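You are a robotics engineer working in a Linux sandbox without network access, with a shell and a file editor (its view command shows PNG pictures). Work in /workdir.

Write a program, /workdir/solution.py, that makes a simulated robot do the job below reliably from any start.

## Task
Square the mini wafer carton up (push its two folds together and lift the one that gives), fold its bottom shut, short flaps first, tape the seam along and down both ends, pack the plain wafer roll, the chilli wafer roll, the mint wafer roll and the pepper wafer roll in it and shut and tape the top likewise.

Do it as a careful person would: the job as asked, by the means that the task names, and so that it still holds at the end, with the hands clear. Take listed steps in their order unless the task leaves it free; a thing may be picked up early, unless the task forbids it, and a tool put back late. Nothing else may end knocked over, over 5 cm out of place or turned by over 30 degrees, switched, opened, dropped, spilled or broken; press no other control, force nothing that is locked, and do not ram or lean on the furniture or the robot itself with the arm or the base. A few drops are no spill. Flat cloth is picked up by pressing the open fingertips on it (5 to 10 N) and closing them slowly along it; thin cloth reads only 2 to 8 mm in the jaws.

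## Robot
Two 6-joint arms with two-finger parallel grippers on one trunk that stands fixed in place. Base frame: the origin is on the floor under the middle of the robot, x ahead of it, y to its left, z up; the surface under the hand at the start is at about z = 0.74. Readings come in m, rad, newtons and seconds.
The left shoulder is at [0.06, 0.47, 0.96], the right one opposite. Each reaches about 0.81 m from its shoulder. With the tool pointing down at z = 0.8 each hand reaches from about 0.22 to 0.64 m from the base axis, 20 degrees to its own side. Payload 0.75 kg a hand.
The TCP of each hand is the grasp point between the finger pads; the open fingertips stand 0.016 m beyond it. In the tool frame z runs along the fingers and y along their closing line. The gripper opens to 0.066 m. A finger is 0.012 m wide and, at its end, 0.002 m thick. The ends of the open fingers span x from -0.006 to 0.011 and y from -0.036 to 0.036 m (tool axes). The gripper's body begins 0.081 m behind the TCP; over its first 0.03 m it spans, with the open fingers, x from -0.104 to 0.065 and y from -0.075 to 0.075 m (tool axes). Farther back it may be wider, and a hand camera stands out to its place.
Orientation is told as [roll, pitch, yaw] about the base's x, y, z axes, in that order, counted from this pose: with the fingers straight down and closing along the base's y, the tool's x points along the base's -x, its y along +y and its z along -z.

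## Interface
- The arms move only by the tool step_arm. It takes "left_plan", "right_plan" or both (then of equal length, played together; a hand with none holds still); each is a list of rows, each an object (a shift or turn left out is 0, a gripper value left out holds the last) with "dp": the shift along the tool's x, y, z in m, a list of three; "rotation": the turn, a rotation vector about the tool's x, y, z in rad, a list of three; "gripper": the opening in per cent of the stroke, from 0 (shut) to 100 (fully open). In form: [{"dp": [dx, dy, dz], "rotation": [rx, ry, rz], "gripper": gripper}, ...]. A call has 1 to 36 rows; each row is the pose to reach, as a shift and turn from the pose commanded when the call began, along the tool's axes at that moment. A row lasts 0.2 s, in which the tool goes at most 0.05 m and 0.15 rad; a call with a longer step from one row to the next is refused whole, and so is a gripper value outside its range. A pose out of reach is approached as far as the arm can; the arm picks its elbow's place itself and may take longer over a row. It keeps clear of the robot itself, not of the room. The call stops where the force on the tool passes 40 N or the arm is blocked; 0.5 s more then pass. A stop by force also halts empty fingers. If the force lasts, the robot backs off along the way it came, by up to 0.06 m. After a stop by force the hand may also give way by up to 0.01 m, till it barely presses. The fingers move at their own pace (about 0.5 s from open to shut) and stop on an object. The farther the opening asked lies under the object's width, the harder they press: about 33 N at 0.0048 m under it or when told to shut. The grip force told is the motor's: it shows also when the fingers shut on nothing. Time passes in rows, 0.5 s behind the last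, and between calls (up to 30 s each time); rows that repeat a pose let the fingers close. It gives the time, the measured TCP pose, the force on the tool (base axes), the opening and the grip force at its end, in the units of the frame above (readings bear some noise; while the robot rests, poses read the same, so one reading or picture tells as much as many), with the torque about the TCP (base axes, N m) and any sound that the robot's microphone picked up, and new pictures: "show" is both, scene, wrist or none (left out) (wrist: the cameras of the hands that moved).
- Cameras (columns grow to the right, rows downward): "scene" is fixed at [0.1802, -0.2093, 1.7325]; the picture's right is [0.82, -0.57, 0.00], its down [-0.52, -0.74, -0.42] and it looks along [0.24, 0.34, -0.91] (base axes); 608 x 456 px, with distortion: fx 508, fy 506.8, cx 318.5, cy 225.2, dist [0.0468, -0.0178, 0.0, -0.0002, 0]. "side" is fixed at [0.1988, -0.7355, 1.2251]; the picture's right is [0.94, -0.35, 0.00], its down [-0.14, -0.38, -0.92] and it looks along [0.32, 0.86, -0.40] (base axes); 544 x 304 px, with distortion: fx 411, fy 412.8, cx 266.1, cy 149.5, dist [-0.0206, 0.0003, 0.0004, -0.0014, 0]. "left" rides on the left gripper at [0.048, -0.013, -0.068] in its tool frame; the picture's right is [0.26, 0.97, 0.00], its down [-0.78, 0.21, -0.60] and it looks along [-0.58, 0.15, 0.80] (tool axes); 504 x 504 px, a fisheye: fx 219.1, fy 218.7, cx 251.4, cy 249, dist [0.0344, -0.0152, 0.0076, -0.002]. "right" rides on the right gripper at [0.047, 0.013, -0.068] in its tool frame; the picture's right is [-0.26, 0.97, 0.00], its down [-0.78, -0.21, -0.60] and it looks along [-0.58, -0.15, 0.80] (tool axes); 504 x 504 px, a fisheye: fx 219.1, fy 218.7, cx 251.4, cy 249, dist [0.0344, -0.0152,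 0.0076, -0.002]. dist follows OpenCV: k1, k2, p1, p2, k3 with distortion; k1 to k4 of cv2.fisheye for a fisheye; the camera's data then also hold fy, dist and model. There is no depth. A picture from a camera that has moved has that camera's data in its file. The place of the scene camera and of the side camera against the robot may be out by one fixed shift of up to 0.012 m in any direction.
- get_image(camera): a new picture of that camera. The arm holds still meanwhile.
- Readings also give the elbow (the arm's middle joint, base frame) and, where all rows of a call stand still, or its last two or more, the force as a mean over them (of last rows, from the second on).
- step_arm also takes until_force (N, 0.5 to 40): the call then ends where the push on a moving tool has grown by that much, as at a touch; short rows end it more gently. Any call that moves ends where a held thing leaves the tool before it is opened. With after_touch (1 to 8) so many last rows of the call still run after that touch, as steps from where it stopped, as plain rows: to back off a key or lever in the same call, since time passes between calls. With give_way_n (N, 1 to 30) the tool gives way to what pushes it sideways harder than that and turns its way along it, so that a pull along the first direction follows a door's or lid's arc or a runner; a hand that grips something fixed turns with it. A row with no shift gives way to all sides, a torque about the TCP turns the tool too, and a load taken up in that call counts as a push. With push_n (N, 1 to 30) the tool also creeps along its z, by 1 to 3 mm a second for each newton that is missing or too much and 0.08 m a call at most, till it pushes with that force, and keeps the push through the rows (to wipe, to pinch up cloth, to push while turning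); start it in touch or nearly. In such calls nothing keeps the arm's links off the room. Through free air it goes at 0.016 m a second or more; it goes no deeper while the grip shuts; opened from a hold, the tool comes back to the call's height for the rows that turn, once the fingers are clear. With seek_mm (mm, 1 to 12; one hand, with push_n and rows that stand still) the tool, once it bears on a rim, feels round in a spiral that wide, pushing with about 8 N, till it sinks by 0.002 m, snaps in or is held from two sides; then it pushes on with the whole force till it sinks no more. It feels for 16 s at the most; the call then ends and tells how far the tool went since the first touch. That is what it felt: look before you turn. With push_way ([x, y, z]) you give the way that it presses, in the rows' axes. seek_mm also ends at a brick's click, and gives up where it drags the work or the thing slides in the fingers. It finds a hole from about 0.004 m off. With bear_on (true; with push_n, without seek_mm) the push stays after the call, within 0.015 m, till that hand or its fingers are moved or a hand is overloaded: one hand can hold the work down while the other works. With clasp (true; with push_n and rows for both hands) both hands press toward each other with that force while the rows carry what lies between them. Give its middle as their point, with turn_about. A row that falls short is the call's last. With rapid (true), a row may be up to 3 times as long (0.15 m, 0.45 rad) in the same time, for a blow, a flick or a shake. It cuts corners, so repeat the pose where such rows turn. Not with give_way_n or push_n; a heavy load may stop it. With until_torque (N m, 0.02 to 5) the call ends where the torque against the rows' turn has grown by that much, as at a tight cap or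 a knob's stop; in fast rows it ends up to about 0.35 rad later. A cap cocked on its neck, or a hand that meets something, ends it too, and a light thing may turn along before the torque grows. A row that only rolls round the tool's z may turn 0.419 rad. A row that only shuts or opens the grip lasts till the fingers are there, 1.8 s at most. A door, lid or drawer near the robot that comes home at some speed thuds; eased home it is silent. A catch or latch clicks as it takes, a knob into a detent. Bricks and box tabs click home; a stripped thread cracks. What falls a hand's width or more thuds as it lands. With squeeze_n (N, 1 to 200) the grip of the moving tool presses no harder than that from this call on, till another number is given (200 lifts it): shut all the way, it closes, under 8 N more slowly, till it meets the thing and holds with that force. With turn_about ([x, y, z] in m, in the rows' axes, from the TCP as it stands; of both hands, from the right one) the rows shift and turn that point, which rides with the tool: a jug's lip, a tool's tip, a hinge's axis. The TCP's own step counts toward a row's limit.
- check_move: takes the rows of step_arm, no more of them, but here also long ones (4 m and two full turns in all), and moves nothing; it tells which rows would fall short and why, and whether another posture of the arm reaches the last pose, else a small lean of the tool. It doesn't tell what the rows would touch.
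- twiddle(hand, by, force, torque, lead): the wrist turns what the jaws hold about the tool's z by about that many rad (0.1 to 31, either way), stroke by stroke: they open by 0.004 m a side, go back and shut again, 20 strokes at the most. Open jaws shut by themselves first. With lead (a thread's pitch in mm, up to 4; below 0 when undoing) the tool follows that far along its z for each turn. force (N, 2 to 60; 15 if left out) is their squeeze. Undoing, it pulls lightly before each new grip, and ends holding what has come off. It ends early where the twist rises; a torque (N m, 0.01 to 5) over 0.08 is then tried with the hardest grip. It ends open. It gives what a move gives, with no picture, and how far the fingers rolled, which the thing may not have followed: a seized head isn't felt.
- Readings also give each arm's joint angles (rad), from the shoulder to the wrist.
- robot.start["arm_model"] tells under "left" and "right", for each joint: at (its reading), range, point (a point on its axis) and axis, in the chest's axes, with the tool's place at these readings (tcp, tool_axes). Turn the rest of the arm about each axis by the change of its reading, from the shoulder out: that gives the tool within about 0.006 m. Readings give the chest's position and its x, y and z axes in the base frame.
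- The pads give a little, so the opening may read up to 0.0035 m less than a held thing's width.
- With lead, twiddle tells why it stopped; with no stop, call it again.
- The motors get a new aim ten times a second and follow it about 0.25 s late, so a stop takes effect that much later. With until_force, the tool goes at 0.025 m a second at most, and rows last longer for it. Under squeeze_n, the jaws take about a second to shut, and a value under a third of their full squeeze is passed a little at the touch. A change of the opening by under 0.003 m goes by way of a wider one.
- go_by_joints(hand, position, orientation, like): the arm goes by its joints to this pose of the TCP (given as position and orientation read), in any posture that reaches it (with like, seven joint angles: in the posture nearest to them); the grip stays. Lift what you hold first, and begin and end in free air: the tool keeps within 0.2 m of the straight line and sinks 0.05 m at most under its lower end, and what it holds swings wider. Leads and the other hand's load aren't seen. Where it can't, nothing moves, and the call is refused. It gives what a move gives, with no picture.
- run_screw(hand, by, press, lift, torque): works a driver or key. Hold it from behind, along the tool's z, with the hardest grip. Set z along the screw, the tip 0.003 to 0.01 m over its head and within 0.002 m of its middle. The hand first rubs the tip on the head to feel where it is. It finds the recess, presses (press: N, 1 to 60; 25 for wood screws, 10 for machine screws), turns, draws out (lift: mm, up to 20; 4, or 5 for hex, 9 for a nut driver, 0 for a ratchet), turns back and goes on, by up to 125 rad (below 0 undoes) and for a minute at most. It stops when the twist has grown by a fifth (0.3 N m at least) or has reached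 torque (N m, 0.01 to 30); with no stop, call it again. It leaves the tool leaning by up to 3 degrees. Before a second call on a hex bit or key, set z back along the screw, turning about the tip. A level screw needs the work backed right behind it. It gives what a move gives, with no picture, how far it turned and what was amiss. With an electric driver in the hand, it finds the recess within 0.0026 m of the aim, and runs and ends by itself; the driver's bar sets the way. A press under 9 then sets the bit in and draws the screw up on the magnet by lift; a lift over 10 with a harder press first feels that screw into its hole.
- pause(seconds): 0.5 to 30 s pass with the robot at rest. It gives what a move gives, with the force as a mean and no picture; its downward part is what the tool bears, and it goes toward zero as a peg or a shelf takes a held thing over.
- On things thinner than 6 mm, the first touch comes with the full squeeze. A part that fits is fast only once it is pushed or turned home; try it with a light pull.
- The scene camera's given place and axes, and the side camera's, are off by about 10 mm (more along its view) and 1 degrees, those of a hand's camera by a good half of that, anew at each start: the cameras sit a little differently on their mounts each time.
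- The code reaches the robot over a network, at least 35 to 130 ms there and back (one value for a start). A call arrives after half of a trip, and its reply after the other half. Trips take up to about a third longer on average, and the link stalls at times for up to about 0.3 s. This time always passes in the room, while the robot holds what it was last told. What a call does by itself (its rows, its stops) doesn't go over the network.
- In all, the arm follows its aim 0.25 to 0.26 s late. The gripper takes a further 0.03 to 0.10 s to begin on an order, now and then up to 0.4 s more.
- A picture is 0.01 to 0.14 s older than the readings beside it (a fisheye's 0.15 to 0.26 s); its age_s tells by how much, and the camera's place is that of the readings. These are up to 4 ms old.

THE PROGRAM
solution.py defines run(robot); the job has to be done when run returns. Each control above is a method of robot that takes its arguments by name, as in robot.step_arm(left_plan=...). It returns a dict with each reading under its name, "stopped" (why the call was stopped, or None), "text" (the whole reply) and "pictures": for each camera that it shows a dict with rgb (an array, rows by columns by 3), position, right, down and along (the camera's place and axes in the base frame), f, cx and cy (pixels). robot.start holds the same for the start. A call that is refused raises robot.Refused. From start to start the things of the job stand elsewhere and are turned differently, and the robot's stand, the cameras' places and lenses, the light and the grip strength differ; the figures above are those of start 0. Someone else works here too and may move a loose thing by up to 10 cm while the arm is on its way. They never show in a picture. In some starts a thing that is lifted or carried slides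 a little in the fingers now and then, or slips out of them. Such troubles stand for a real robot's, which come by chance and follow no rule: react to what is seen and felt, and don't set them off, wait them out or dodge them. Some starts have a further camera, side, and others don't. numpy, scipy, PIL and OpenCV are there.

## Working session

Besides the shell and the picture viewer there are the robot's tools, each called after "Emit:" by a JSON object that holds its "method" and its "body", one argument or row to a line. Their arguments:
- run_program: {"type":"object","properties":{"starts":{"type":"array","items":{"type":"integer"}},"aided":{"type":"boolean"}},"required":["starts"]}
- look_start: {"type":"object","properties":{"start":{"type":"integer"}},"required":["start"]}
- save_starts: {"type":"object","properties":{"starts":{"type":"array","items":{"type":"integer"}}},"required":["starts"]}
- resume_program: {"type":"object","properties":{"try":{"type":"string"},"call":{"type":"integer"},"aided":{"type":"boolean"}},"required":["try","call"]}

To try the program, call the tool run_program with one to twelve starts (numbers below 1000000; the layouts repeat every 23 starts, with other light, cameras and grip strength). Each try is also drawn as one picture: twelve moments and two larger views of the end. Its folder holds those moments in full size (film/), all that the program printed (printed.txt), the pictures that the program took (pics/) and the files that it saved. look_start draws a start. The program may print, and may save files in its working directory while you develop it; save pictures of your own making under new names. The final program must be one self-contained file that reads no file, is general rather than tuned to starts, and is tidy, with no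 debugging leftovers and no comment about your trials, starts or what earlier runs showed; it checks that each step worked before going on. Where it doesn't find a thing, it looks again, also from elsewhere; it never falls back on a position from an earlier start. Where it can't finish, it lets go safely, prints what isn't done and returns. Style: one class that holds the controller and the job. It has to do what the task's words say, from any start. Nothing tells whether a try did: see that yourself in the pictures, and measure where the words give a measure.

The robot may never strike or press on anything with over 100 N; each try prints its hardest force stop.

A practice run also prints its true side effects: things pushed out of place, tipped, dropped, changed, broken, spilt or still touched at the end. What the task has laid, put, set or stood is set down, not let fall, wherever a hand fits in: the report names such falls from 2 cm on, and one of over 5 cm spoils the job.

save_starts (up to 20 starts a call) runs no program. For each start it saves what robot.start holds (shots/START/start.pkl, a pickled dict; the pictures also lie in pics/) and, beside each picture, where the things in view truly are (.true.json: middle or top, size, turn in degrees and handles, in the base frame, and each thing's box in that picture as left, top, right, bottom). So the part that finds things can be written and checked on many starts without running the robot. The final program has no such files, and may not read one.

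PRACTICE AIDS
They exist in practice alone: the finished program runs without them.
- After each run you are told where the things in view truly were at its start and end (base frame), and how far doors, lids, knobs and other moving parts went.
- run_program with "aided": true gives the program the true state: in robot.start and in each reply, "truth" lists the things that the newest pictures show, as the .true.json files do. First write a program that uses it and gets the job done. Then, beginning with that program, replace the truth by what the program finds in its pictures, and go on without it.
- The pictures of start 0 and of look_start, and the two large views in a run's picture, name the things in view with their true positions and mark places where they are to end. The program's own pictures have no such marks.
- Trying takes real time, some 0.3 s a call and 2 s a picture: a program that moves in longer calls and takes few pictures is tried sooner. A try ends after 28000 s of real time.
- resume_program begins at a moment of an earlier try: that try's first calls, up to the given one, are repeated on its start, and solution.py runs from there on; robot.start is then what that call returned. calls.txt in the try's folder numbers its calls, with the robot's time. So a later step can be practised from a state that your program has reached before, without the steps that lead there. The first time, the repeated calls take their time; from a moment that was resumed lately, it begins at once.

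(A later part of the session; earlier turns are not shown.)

View /workdir/tmp/s0_scene.png

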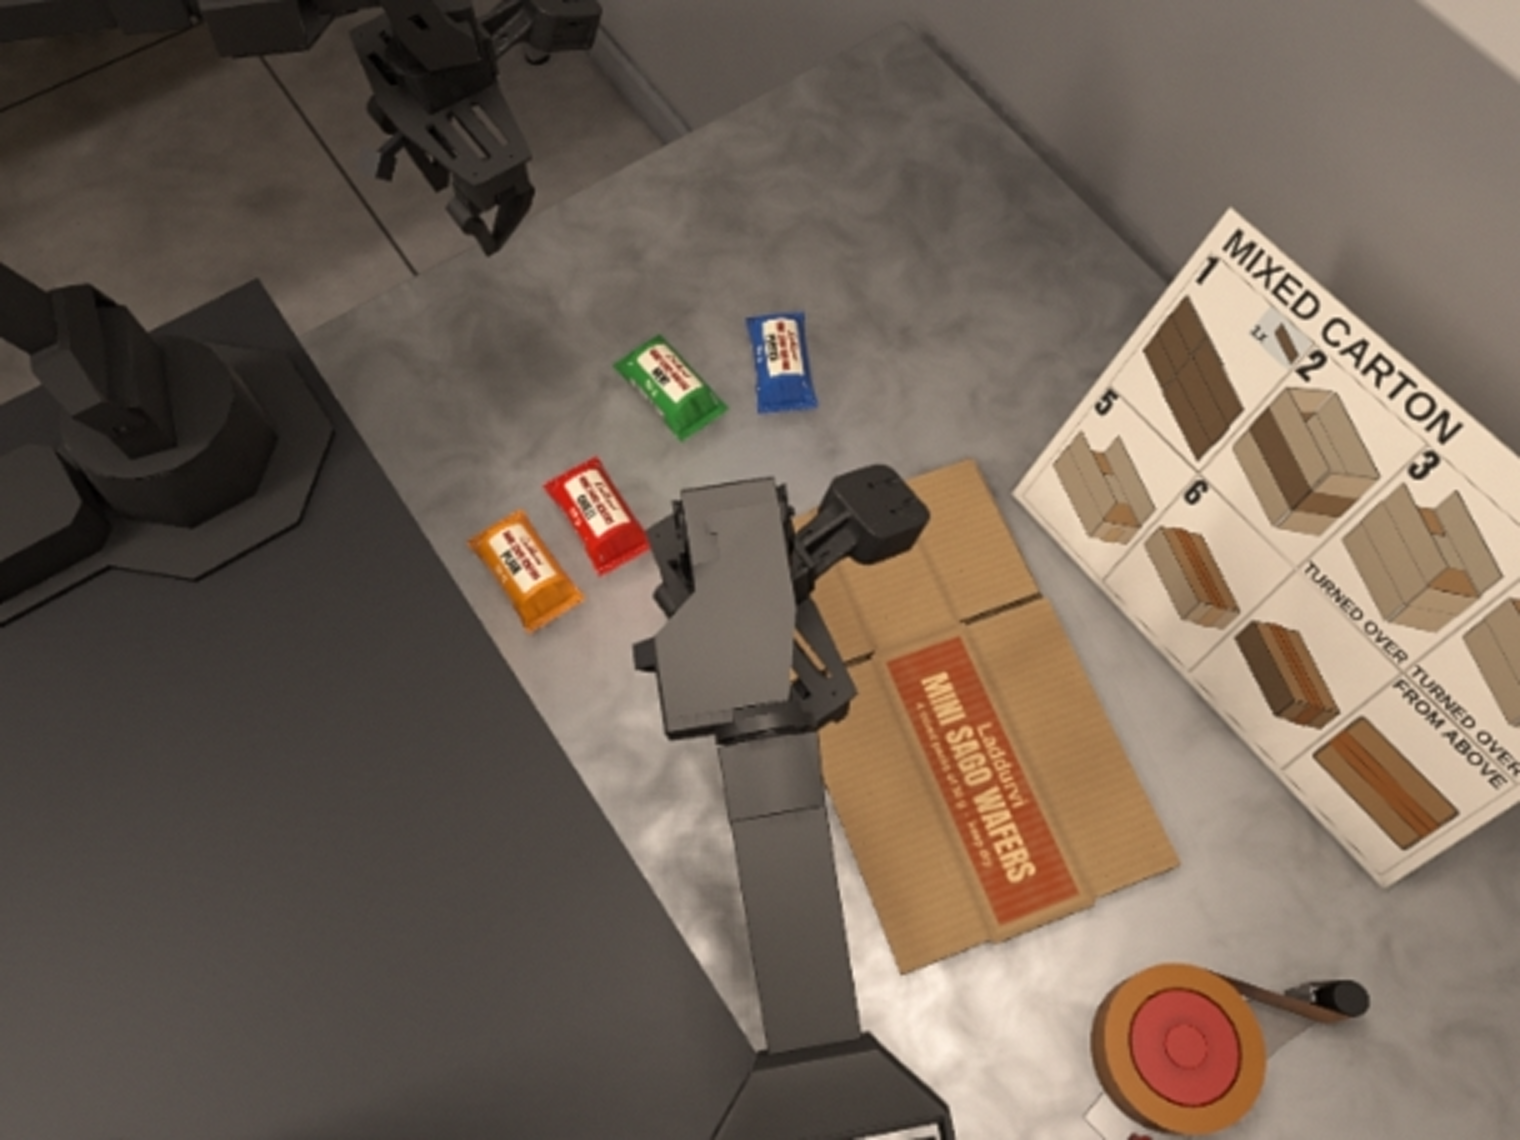

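View /workdir/tmp/s0_right.png

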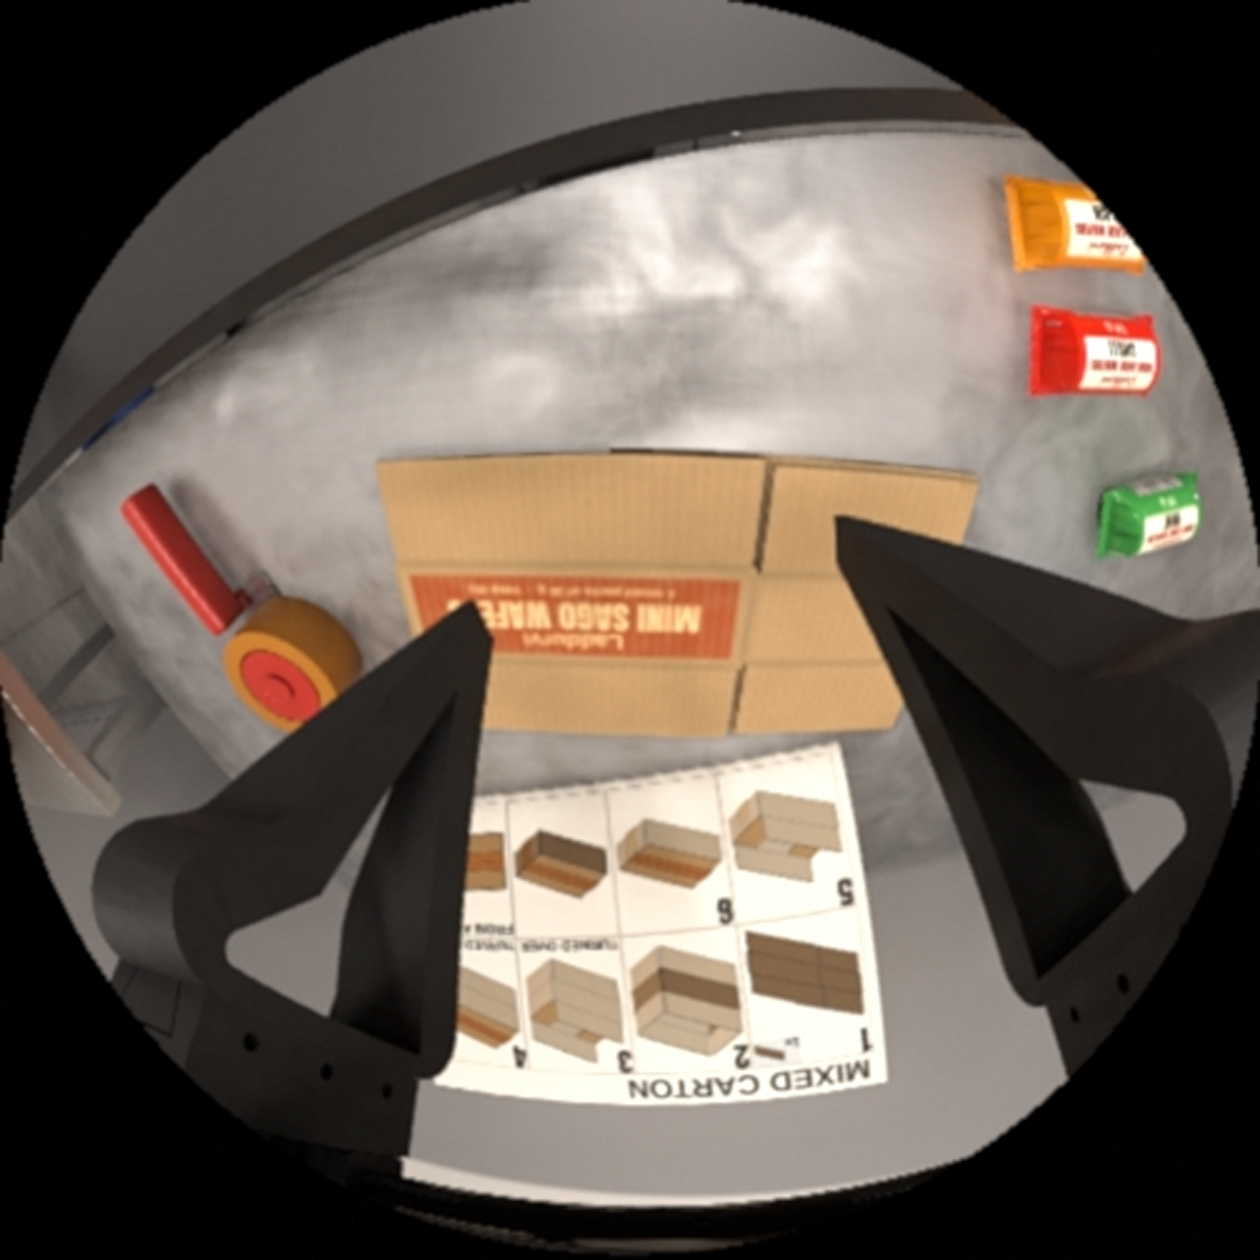

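View /workdir/tmp/sc0.png

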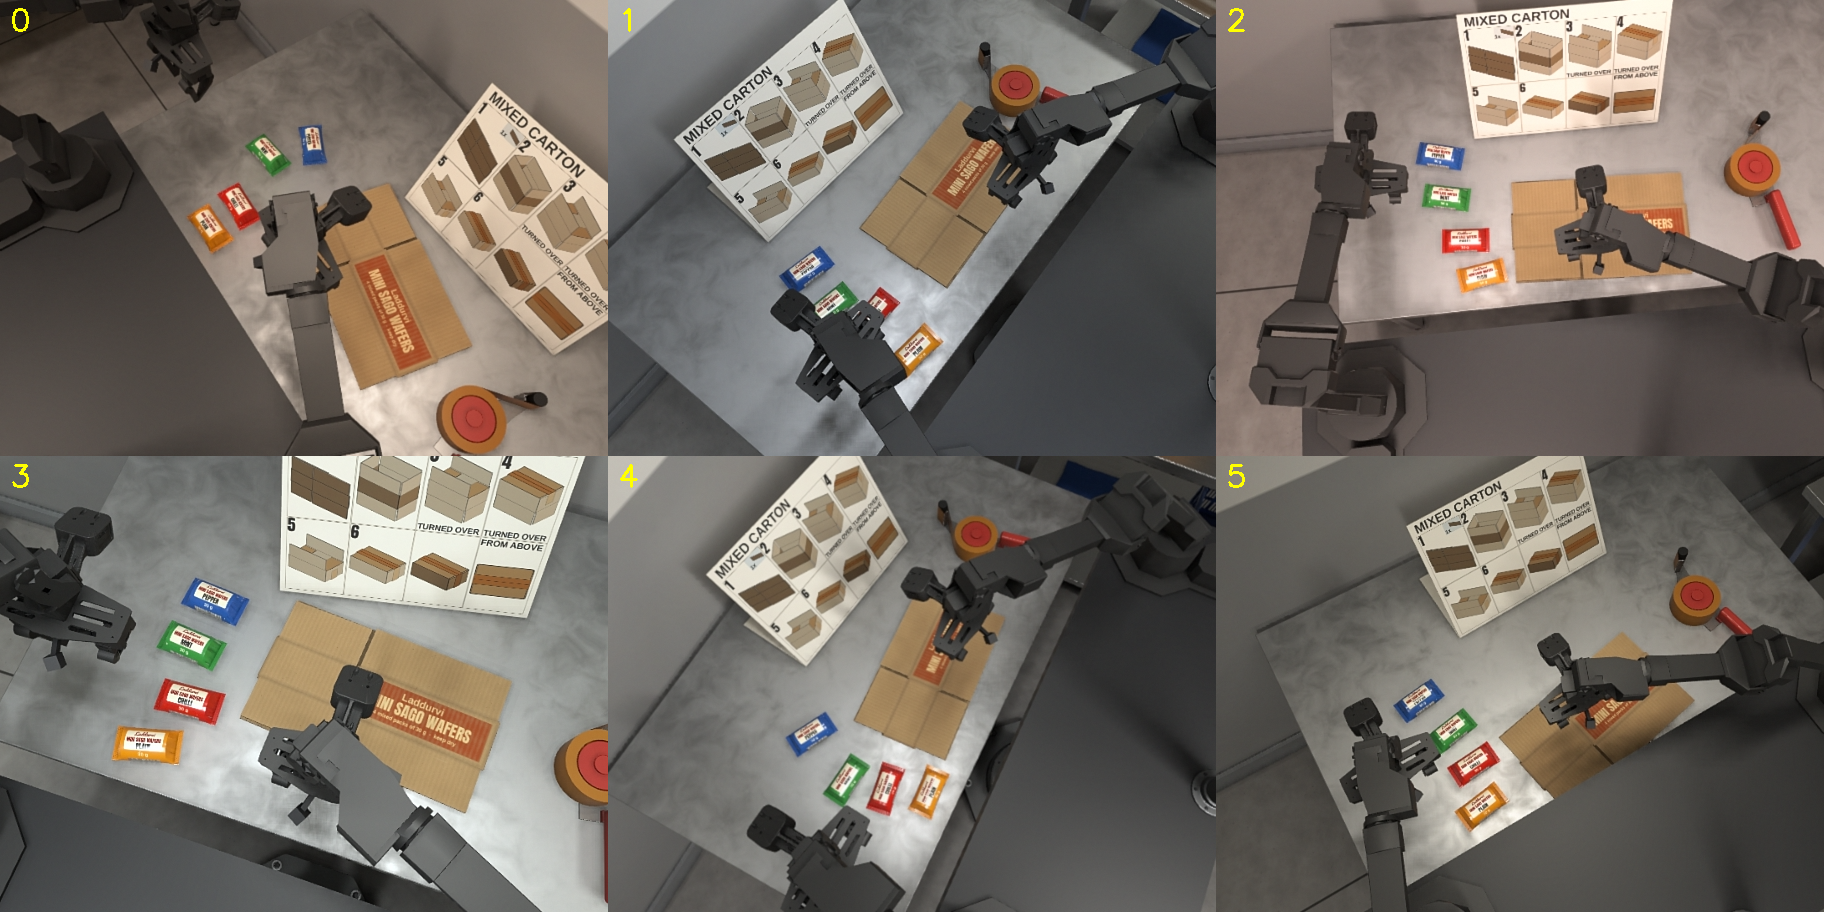

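```bash
cd /workdir; python3 -c "
import json,glob
for i in range(23):
    T={}
    for f in glob.glob(f'shots/{i}/pics/*.true.json'):
        for t in json.load(open(f))['things']: T.setdefault(t['name'],t)
    if i==0: print(list(T))
    print(i)
    for n,t in T.items():
        if 'flap' in n: continue
        if 'wall' in n and 'back' not in n: continue
        print('   ',n,{k:v for k,v in t.items() if k not in('name','box','moves','shut_open','foot_top_z','tilt')})
" | head -120
```

```text
['plain wafer roll', 'mini wafer carton inside', 'chilli wafer roll', 'mint wafer roll', 'pepper wafer roll', 'mini wafer carton back bottom flap', 'mini wafer carton front bottom flap', 'mini wafer carton right bottom flap', 'mini wafer carton left bottom flap', 'mini wafer carton back wall', 'mini wafer carton right wall', 'mini wafer carton left wall', 'mini wafer carton back top flap', 'mini wafer carton right top flap', 'mini wafer carton front top flap', 'mini wafer carton left top flap']
0
    plain wafer roll {'centre': [0.23, 0.271, 0.765], 'size': [0.102, 0.052, 0.05], 'yaw': -89.0}
    mini wafer carton inside {'top': [0.435, 0.072, 0.816], 'size': [0.228, 0.133], 'yaw': -104.0}
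    chilli wafer roll {'centre': [0.305, 0.28, 0.765], 'size': [0.102, 0.052, 0.05], 'yaw': -93.0}
    mint wafer roll {'centre': [0.423, 0.352, 0.765], 'size': [0.102, 0.052, 0.05], 'yaw': -86.0}
    pepper wafer roll {'centre': [0.518, 0.318, 0.765], 'size': [0.102, 0.052, 0.05], 'yaw': -118.0}
    mini wafer carton back wall {'centre': [0.433, -0.077, 0.751], 'axis': [-0.97, 0.25, 0.0], 'pivot': [0.403, -0.193, 0.749], 'now': 178.0}
1
    mini wafer carton {'centre': [0.432, 0.033, 0.742], 'size': [0.24, 0.081, 0.004], 'yaw': -88.0}
    plain wafer roll {'centre': [0.285, 0.288, 0.765], 'size': [0.102, 0.052, 0.05], 'yaw': -98.0}
    mini wafer carton inside {'top': [0.398, 0.031, 0.816], 'size': [0.228, 0.133], 'yaw': -88.0}
    chilli wafer roll {'centre': [0.394, 0.282, 0.765], 'size': [0.102, 0.052, 0.05], 'yaw': -91.0}
    mint wafer roll {'centre': [0.472, 0.322, 0.765], 'size': [0.102, 0.052, 0.05], 'yaw': -102.0}
    pepper wafer roll {'centre': [0.559, 0.294, 0.765], 'size': [0.102, 0.052, 0.05], 'yaw': -103.0}
    mini wafer carton back wall {'centre': [0.438, -0.112, 0.751], 'axis': [-1.0, -0.04, 0.0], 'pivot': [0.442, -0.232, 0.749], 'now': 178.0}
    red tape gun {'centre': [0.434, -0.326, 0.769], 'size': [0.307, 0.125, 0.058], 'yaw': 10.0, 'handles': [[0.345, -0.359, 0.769]]}
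2
    mini wafer carton {'centre': [0.383, 0.056, 0.742], 'size': [0.24, 0.081, 0.004], 'yaw': -93.0}
    plain wafer roll {'centre': [0.294, 0.248, 0.765], 'size': [0.102, 0.052, 0.05], 'yaw': -81.0}
    mini wafer carton inside {'top': [0.348, 0.058, 0.816], 'size': [0.228, 0.133], 'yaw': -93.0}
    chilli wafer roll {'centre': [0.374, 0.277, 0.765], 'size': [0.102, 0.052, 0.05], 'yaw': -94.0}
    mint wafer roll {'centre': [0.474, 0.311, 0.765], 'size': [0.102, 0.052, 0.05], 'yaw': -102.0}
    pepper wafer roll {'centre': [0.571, 0.319, 0.765], 'size': [0.102, 0.052, 0.05], 'yaw': -104.0}
    mini wafer carton back wall {'centre': [0.376, -0.089, 0.751], 'axis': [-1.0, 0.05, 0.0], 'pivot': [0.371, -0.209, 0.749], 'now': 178.0}
3
    mini wafer carton {'centre': [0.481, 0.055, 0.742], 'size': [0.24, 0.081, 0.004], 'yaw': -95.0}
    plain wafer roll {'centre': [0.289, 0.295, 0.765], 'size': [0.102, 0.052, 0.05], 'yaw': -76.0}
    mini wafer carton inside {'top': [0.447, 0.059, 0.816], 'size': [0.228, 0.133], 'yaw': -95.0}
    chilli wafer roll {'centre': [0.374, 0.261, 0.765], 'size': [0.102, 0.052, 0.05], 'yaw': -87.0}
    mint wafer roll {'centre': [0.463, 0.295, 0.765], 'size': [0.102, 0.052, 0.05], 'yaw': -96.0}
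    pepper wafer roll {'centre': [0.549, 0.288, 0.765], 'size': [0.102, 0.052, 0.05], 'yaw': -95.0}
    mini wafer carton back wall {'centre': [0.468, -0.089, 0.751], 'axis': [-1.0, 0.09, 0.0], 'pivot': [0.458, -0.208, 0.749], 'now': 178.0}
4
    mini wafer carton {'centre': [0.409, 0.062, 0.742], 'size': [0.24, 0.081, 0.004], 'yaw': -86.0}
    plain wafer roll {'centre': [0.289, 0.249, 0.765], 'size': [0.102, 0.052, 0.05], 'yaw': -86.0}
    mini wafer carton inside {'top': [0.374, 0.06, 0.816], 'size': [0.228, 0.133], 'yaw': -86.0}
    chilli wafer roll {'centre': [0.374, 0.285, 0.765], 'size': [0.102, 0.052, 0.05], 'yaw': -81.0}
    mint wafer roll {'centre': [0.456, 0.307, 0.765], 'size': [0.102, 0.052, 0.05], 'yaw': -95.0}
    pepper wafer roll {'centre': [0.575, 0.256, 0.765], 'size': [0.102, 0.052, 0.05], 'yaw': -118.0}
    mini wafer carton back wall {'centre': [0.418, -0.083, 0.751], 'axis': [-1.0, -0.06, 0.0], 'pivot': [0.426, -0.202, 0.749], 'now': 178.0}
    carton leaflet {'centre': [0.748, -0.096, 0.873], 'size': [0.42, 0.193, 0.265], 'yaw': -97.0}
5
    mini wafer carton {'centre': [0.28, 0.056, 0.742], 'size': [0.24, 0.081, 0.004], 'yaw': -79.0}
    plain wafer roll {'centre': [0.25, 0.296, 0.765], 'size': [0.102, 0.052, 0.05], 'yaw': -82.0}
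    mini wafer carton inside {'top': [0.246, 0.049, 0.816], 'size': [0.228, 0.133], 'yaw': -79.0}
    chilli wafer roll {'centre': [0.336, 0.269, 0.765], 'size': [0.102, 0.052, 0.05], 'yaw': -85.0}
    mint wafer roll {'centre': [0.425, 0.275, 0.765], 'size': [0.102, 0.052, 0.05], 'yaw': -80.0}
    pepper wafer roll {'centre': [0.524, 0.305, 0.765], 'size': [0.102, 0.052, 0.05], 'yaw': -82.0}
    mini wafer carton back wall {'centre': [0.308, -0.087, 0.751], 'axis': [-0.98, -0.2, 0.0], 'pivot': [0.332, -0.204, 0.749], 'now': 178.0}
6
    mini wafer carton {'centre': [0.478, 0.049, 0.742], 'size': [0.24, 0.081, 0.004], 'yaw': -107.0}
    plain wafer roll {'centre': [0.341, 0.245, 0.765], 'size': [0.102, 0.052, 0.05], 'yaw': -95.0}
    mini wafer carton inside {'top': [0.445, 0.059, 0.816], 'size': [0.228, 0.133], 'yaw': -107.0}
    chilli wafer roll {'centre': [0.451, 0.276, 0.765], 'size': [0.102, 0.052, 0.05], 'yaw': -87.0}
    mint wafer roll {'centre': [0.522, 0.27, 0.765], 'size': [0.102, 0.052, 0.05], 'yaw': -89.0}
    pepper wafer roll {'centre': [0.626, 0.236, 0.765], 'size': [0.102, 0.052, 0.05], 'yaw': -108.0}
    mini wafer carton back wall {'centre': [0.435, -0.089, 0.751], 'axis': [-0.95, 0.3, 0.0], 'pivot': [0.4, -0.204, 0.749], 'now': 178.0}
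    red tape gun {'centre': [0.484, -0.376, 0.769], 'size': [0.307, 0.125, 0.058], 'yaw': 10.0, 'handles': [[0.395, -0.409, 0.769]]}
7
    mini wafer carton {'centre': [0.365, 0.032, 0.742], 'size': [0.24, 0.081, 0.004], 'yaw': -90.0}
    plain wafer roll {'centre': [0.25, 0.27, 0.765], 'size': [0.102, 0.052, 0.05], 'yaw': -88.0}
    mini wafer carton inside {'top': [0.33, 0.032, 0.816], 'size': [0.228, 0.133], 'yaw': -90.0}
    chilli wafer roll {'centre': [0.336, 0.262, 0.765], 'size': [0.102, 0.052, 0.05], 'yaw': -93.0}
    mint wafer roll {'centre': [0.422, 0.27, 0.765], 'size': [0.102, 0.052, 0.05], 'yaw': -89.0}
    pepper wafer roll {'centre': [0.508, 0.262, 0.765], 'size': [0.102, 0.052, 0.05], 'yaw': -92.0}
    mini wafer carton back wall {'centre': [0.365, -0.112, 0.751], 'axis': [-1.0, 0.0, 0.0], 'pivot': [0.365, -0.232, 0.749], 'now': 178.0}
8
    mini wafer carton {'centre': [0.365, 0.032, 0.742], 'size': [0.24, 0.081, 0.004], 'yaw': -90.0}
    plain wafer roll {'centre': [0.25, 0.27, 0.765], 'size': [0.102, 0.052, 0.05], 'yaw': -88.0}
    mini wafer carton inside {'top': [0.33, 0.032, 0.816], 'size': [0.228, 0.133], 'yaw': -90.0}
    chilli wafer roll {'centre': [0.336, 0.262, 0.765], 'size': [0.102, 0.052, 0.05], 'yaw': -93.0}
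    mint wafer roll {'centre': [0.422, 0.27, 0.765], 'size': [0.102, 0.052, 0.05], 'yaw': -89.0}
    pepper wafer roll {'centre': [0.508, 0.262, 0.765], 'size': [0.102, 0.052, 0.05], 'yaw': -92.0}
    mini wafer carton back wall {'centre': [0.365, -0.112, 0.751], 'axis': [-1.0, 0.0, 0.0], 'pivot': [0.365, -0.232, 0.749], 'now': 178.0}
    red tape gun {'centre': [0.384, -0.376, 0.769], 'size': [0.307, 0.125, 0.058], 'yaw': 10.0, 'handles': [[0.295, -0.409, 0.769]]}
9
    mini wafer carton {'centre': [0.365, 0.032, 0.742], 'size': [0.24, 0.081, 0.004], 'yaw': -90.0}
    plain wafer roll {'centre': [0.25, 0.27, 0.765], 'size': [0.102, 0.052, 0.05], 'yaw': -88.0}
    mini wafer carton inside {'top': [0.33, 0.032, 0.816], 'size': [0.228, 0.133], 'yaw': -90.0}
    chilli wafer roll {'centre': [0.336, 0.262, 0.765], 'size': [0.102, 0.052, 0.05], 'yaw': -93.0}
    mint wafer roll {'centre': [0.422, 0.27, 0.765], 'size': [0.102, 0.052, 0.05], 'yaw': -89.0}
    pepper wafer roll {'centre': [0.508, 0.262, 0.765], 'size': [0.102, 0.052, 0.05], 'yaw': -92.0}
    mini wafer carton back wall {'centre': [0.365, -0.112, 0.751], 'axis': [-1.0, 0.0, 0.0], 'pivot': [0.365, -0.232, 0.749], 'now': 178.0}
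10
    mini wafer carton {'centre': [0.365, 0.032, 0.742], 'size': [0.24, 0.081, 0.004], 'yaw': -90.0}
    plain wafer roll {'centre': [0.25, 0.27, 0.765], 'size': [0.102, 0.052, 0.05], 'yaw': -88.0}
    mini wafer carton inside {'top': [0.33, 0.032, 0.816], 'size': [0.228, 0.133], 'yaw': -90.0}
    chilli wafer roll {'centre': [0.336, 0.262, 0.765], 'size': [0.102, 0.052, 0.05], 'yaw': -93.0}
    mint wafer roll {'centre': [0.422, 0.27, 0.765], 'size': [0.102, 0.052, 0.05], 'yaw': -89.0}
    pepper wafer roll {'centre': [0.508, 0.262, 0.765], 'size': [0.102, 0.052, 0.05], 'yaw': -92.0}
    mini wafer carton back wall {'centre': [0.365, -0.112, 0.751], 'axis': [-1.0, 0.0, 0.0], 'pivot': [0.365, -0.232, 0.749], 'now': 178.0}
11
    mini wafer carton {'centre': [0.365, 0.032, 0.742], 'size': [0.24, 0.081, 0.004], 'yaw': -90.0}
    plain wafer roll {'centre': [0.25, 0.27, 0.765], 'size': [0.102, 0.052, 0.05], 'yaw': -88.0}
    mini wafer carton inside {'top': [0.33, 0.032, 0.816], 'size': [0.228, 0.133], 'yaw': -90.0}
    chilli wafer roll {'centre': [0.336, 0.262, 0.765], 'size': [0.102, 0.052, 0.05], 'yaw': -93.0}
    mint wafer roll {'centre': [0.422, 0.27, 0.765], 'size': [0.102, 0.052, 0.05], 'yaw': -89.0}
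    pepper wafer roll {'centre': [0.508, 0.262, 0.765], 'size': [0.102, 0.052, 0.05], 'yaw': -92.0}
    mini wafer carton back wall {'centre': [0.365, -0.112, 0.751], 'axis': [-1.0, 0.0, 0.0], 'pivot': [0.365, -0.232, 0.749], 'now': 178.0}
12
    mini wafer carton {'centre': [0.365, 0.032, 0.742], 'size': [0.24, 0.081, 0.004], 'yaw': -90.0}
    plain wafer roll {'centre': [0.25, 0.27, 0.765], 'size': [0.102, 0.052, 0.05], 'yaw': -88.0}
    mini wafer carton inside {'top': [0.33, 0.032, 0.816], 'size': [0.228, 0.133], 'yaw': -90.0}
    chilli wafer roll {'centre': [0.336, 0.262, 0.765], 'size': [0.102, 0.052, 0.05], 'yaw': -93.0}
    mint wafer roll {'centre': [0.422, 0.27, 0.765], 'size': [0.102, 0.052, 0.05], 'yaw': -89.0}
    pepper wafer roll {'centre': [0.508, 0.262, 0.765], 'size': [0.102, 0.052, 0.05], 'yaw': -92.0}
    mini wafer carton back wall {'centre': [0.365, -0.112, 0.751], 'axis': [-1.0, 0.0, 0.0], 'pivot': [0.365, -0.232, 0.749], 'now': 178.0}
13
    mini wafer carton {'centre': [0.365, 0.032, 0.742], 'size': [0.24, 0.081, 0.004], 'yaw': -90.0}
    plain wafer roll {'centre': [0.25, 0.27, 0.765], 'size': [0.102, 0.052, 0.05], 'yaw': -88.0}
    mini wafer carton inside {'top': [0.33, 0.032, 0.816], 'size': [0.228, 0.133], 'yaw': -90.0}
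    chilli wafer roll {'centre': [0.336, 0.262, 0.765], 'size': [0.102, 0.052, 0.05], 'yaw': -93.0}
    mint wafer roll {'centre': [0.422, 0.27, 0.765], 'size': [0.102, 0.052, 0.05], 'yaw': -89.0}
    pepper wafer roll {'centre': [0.508, 0.262, 0.765], 'size': [0.102, 0.052, 0.05], 'yaw': -92.0}
    mini wafer carton back wall {'centre': [0.365, -0.112, 0.751], 'axis': [-1.0, 0.0, 0.0], 'pivot': [0.365, -0.232, 0.749], 'now': 178.0}
14
    mini wafer carton {'centre': [0.365, 0.032, 0.742], 'size': [0.24, 0.081, 0.004], 'yaw': -90.0}
    plain wafer roll {'centre': [0.25, 0.27, 0.765], 'size': [0.102, 0.052, 0.05], 'yaw': -88.0}
    mini wafer carton inside {'top': [0.33, 0.032, 0.816], 'size': [0.228, 0.133], 'yaw': -90.0}Exception ignored on flushing sys.stdout:
BrokenPipeError: [Errno 32] Broken pipe
```

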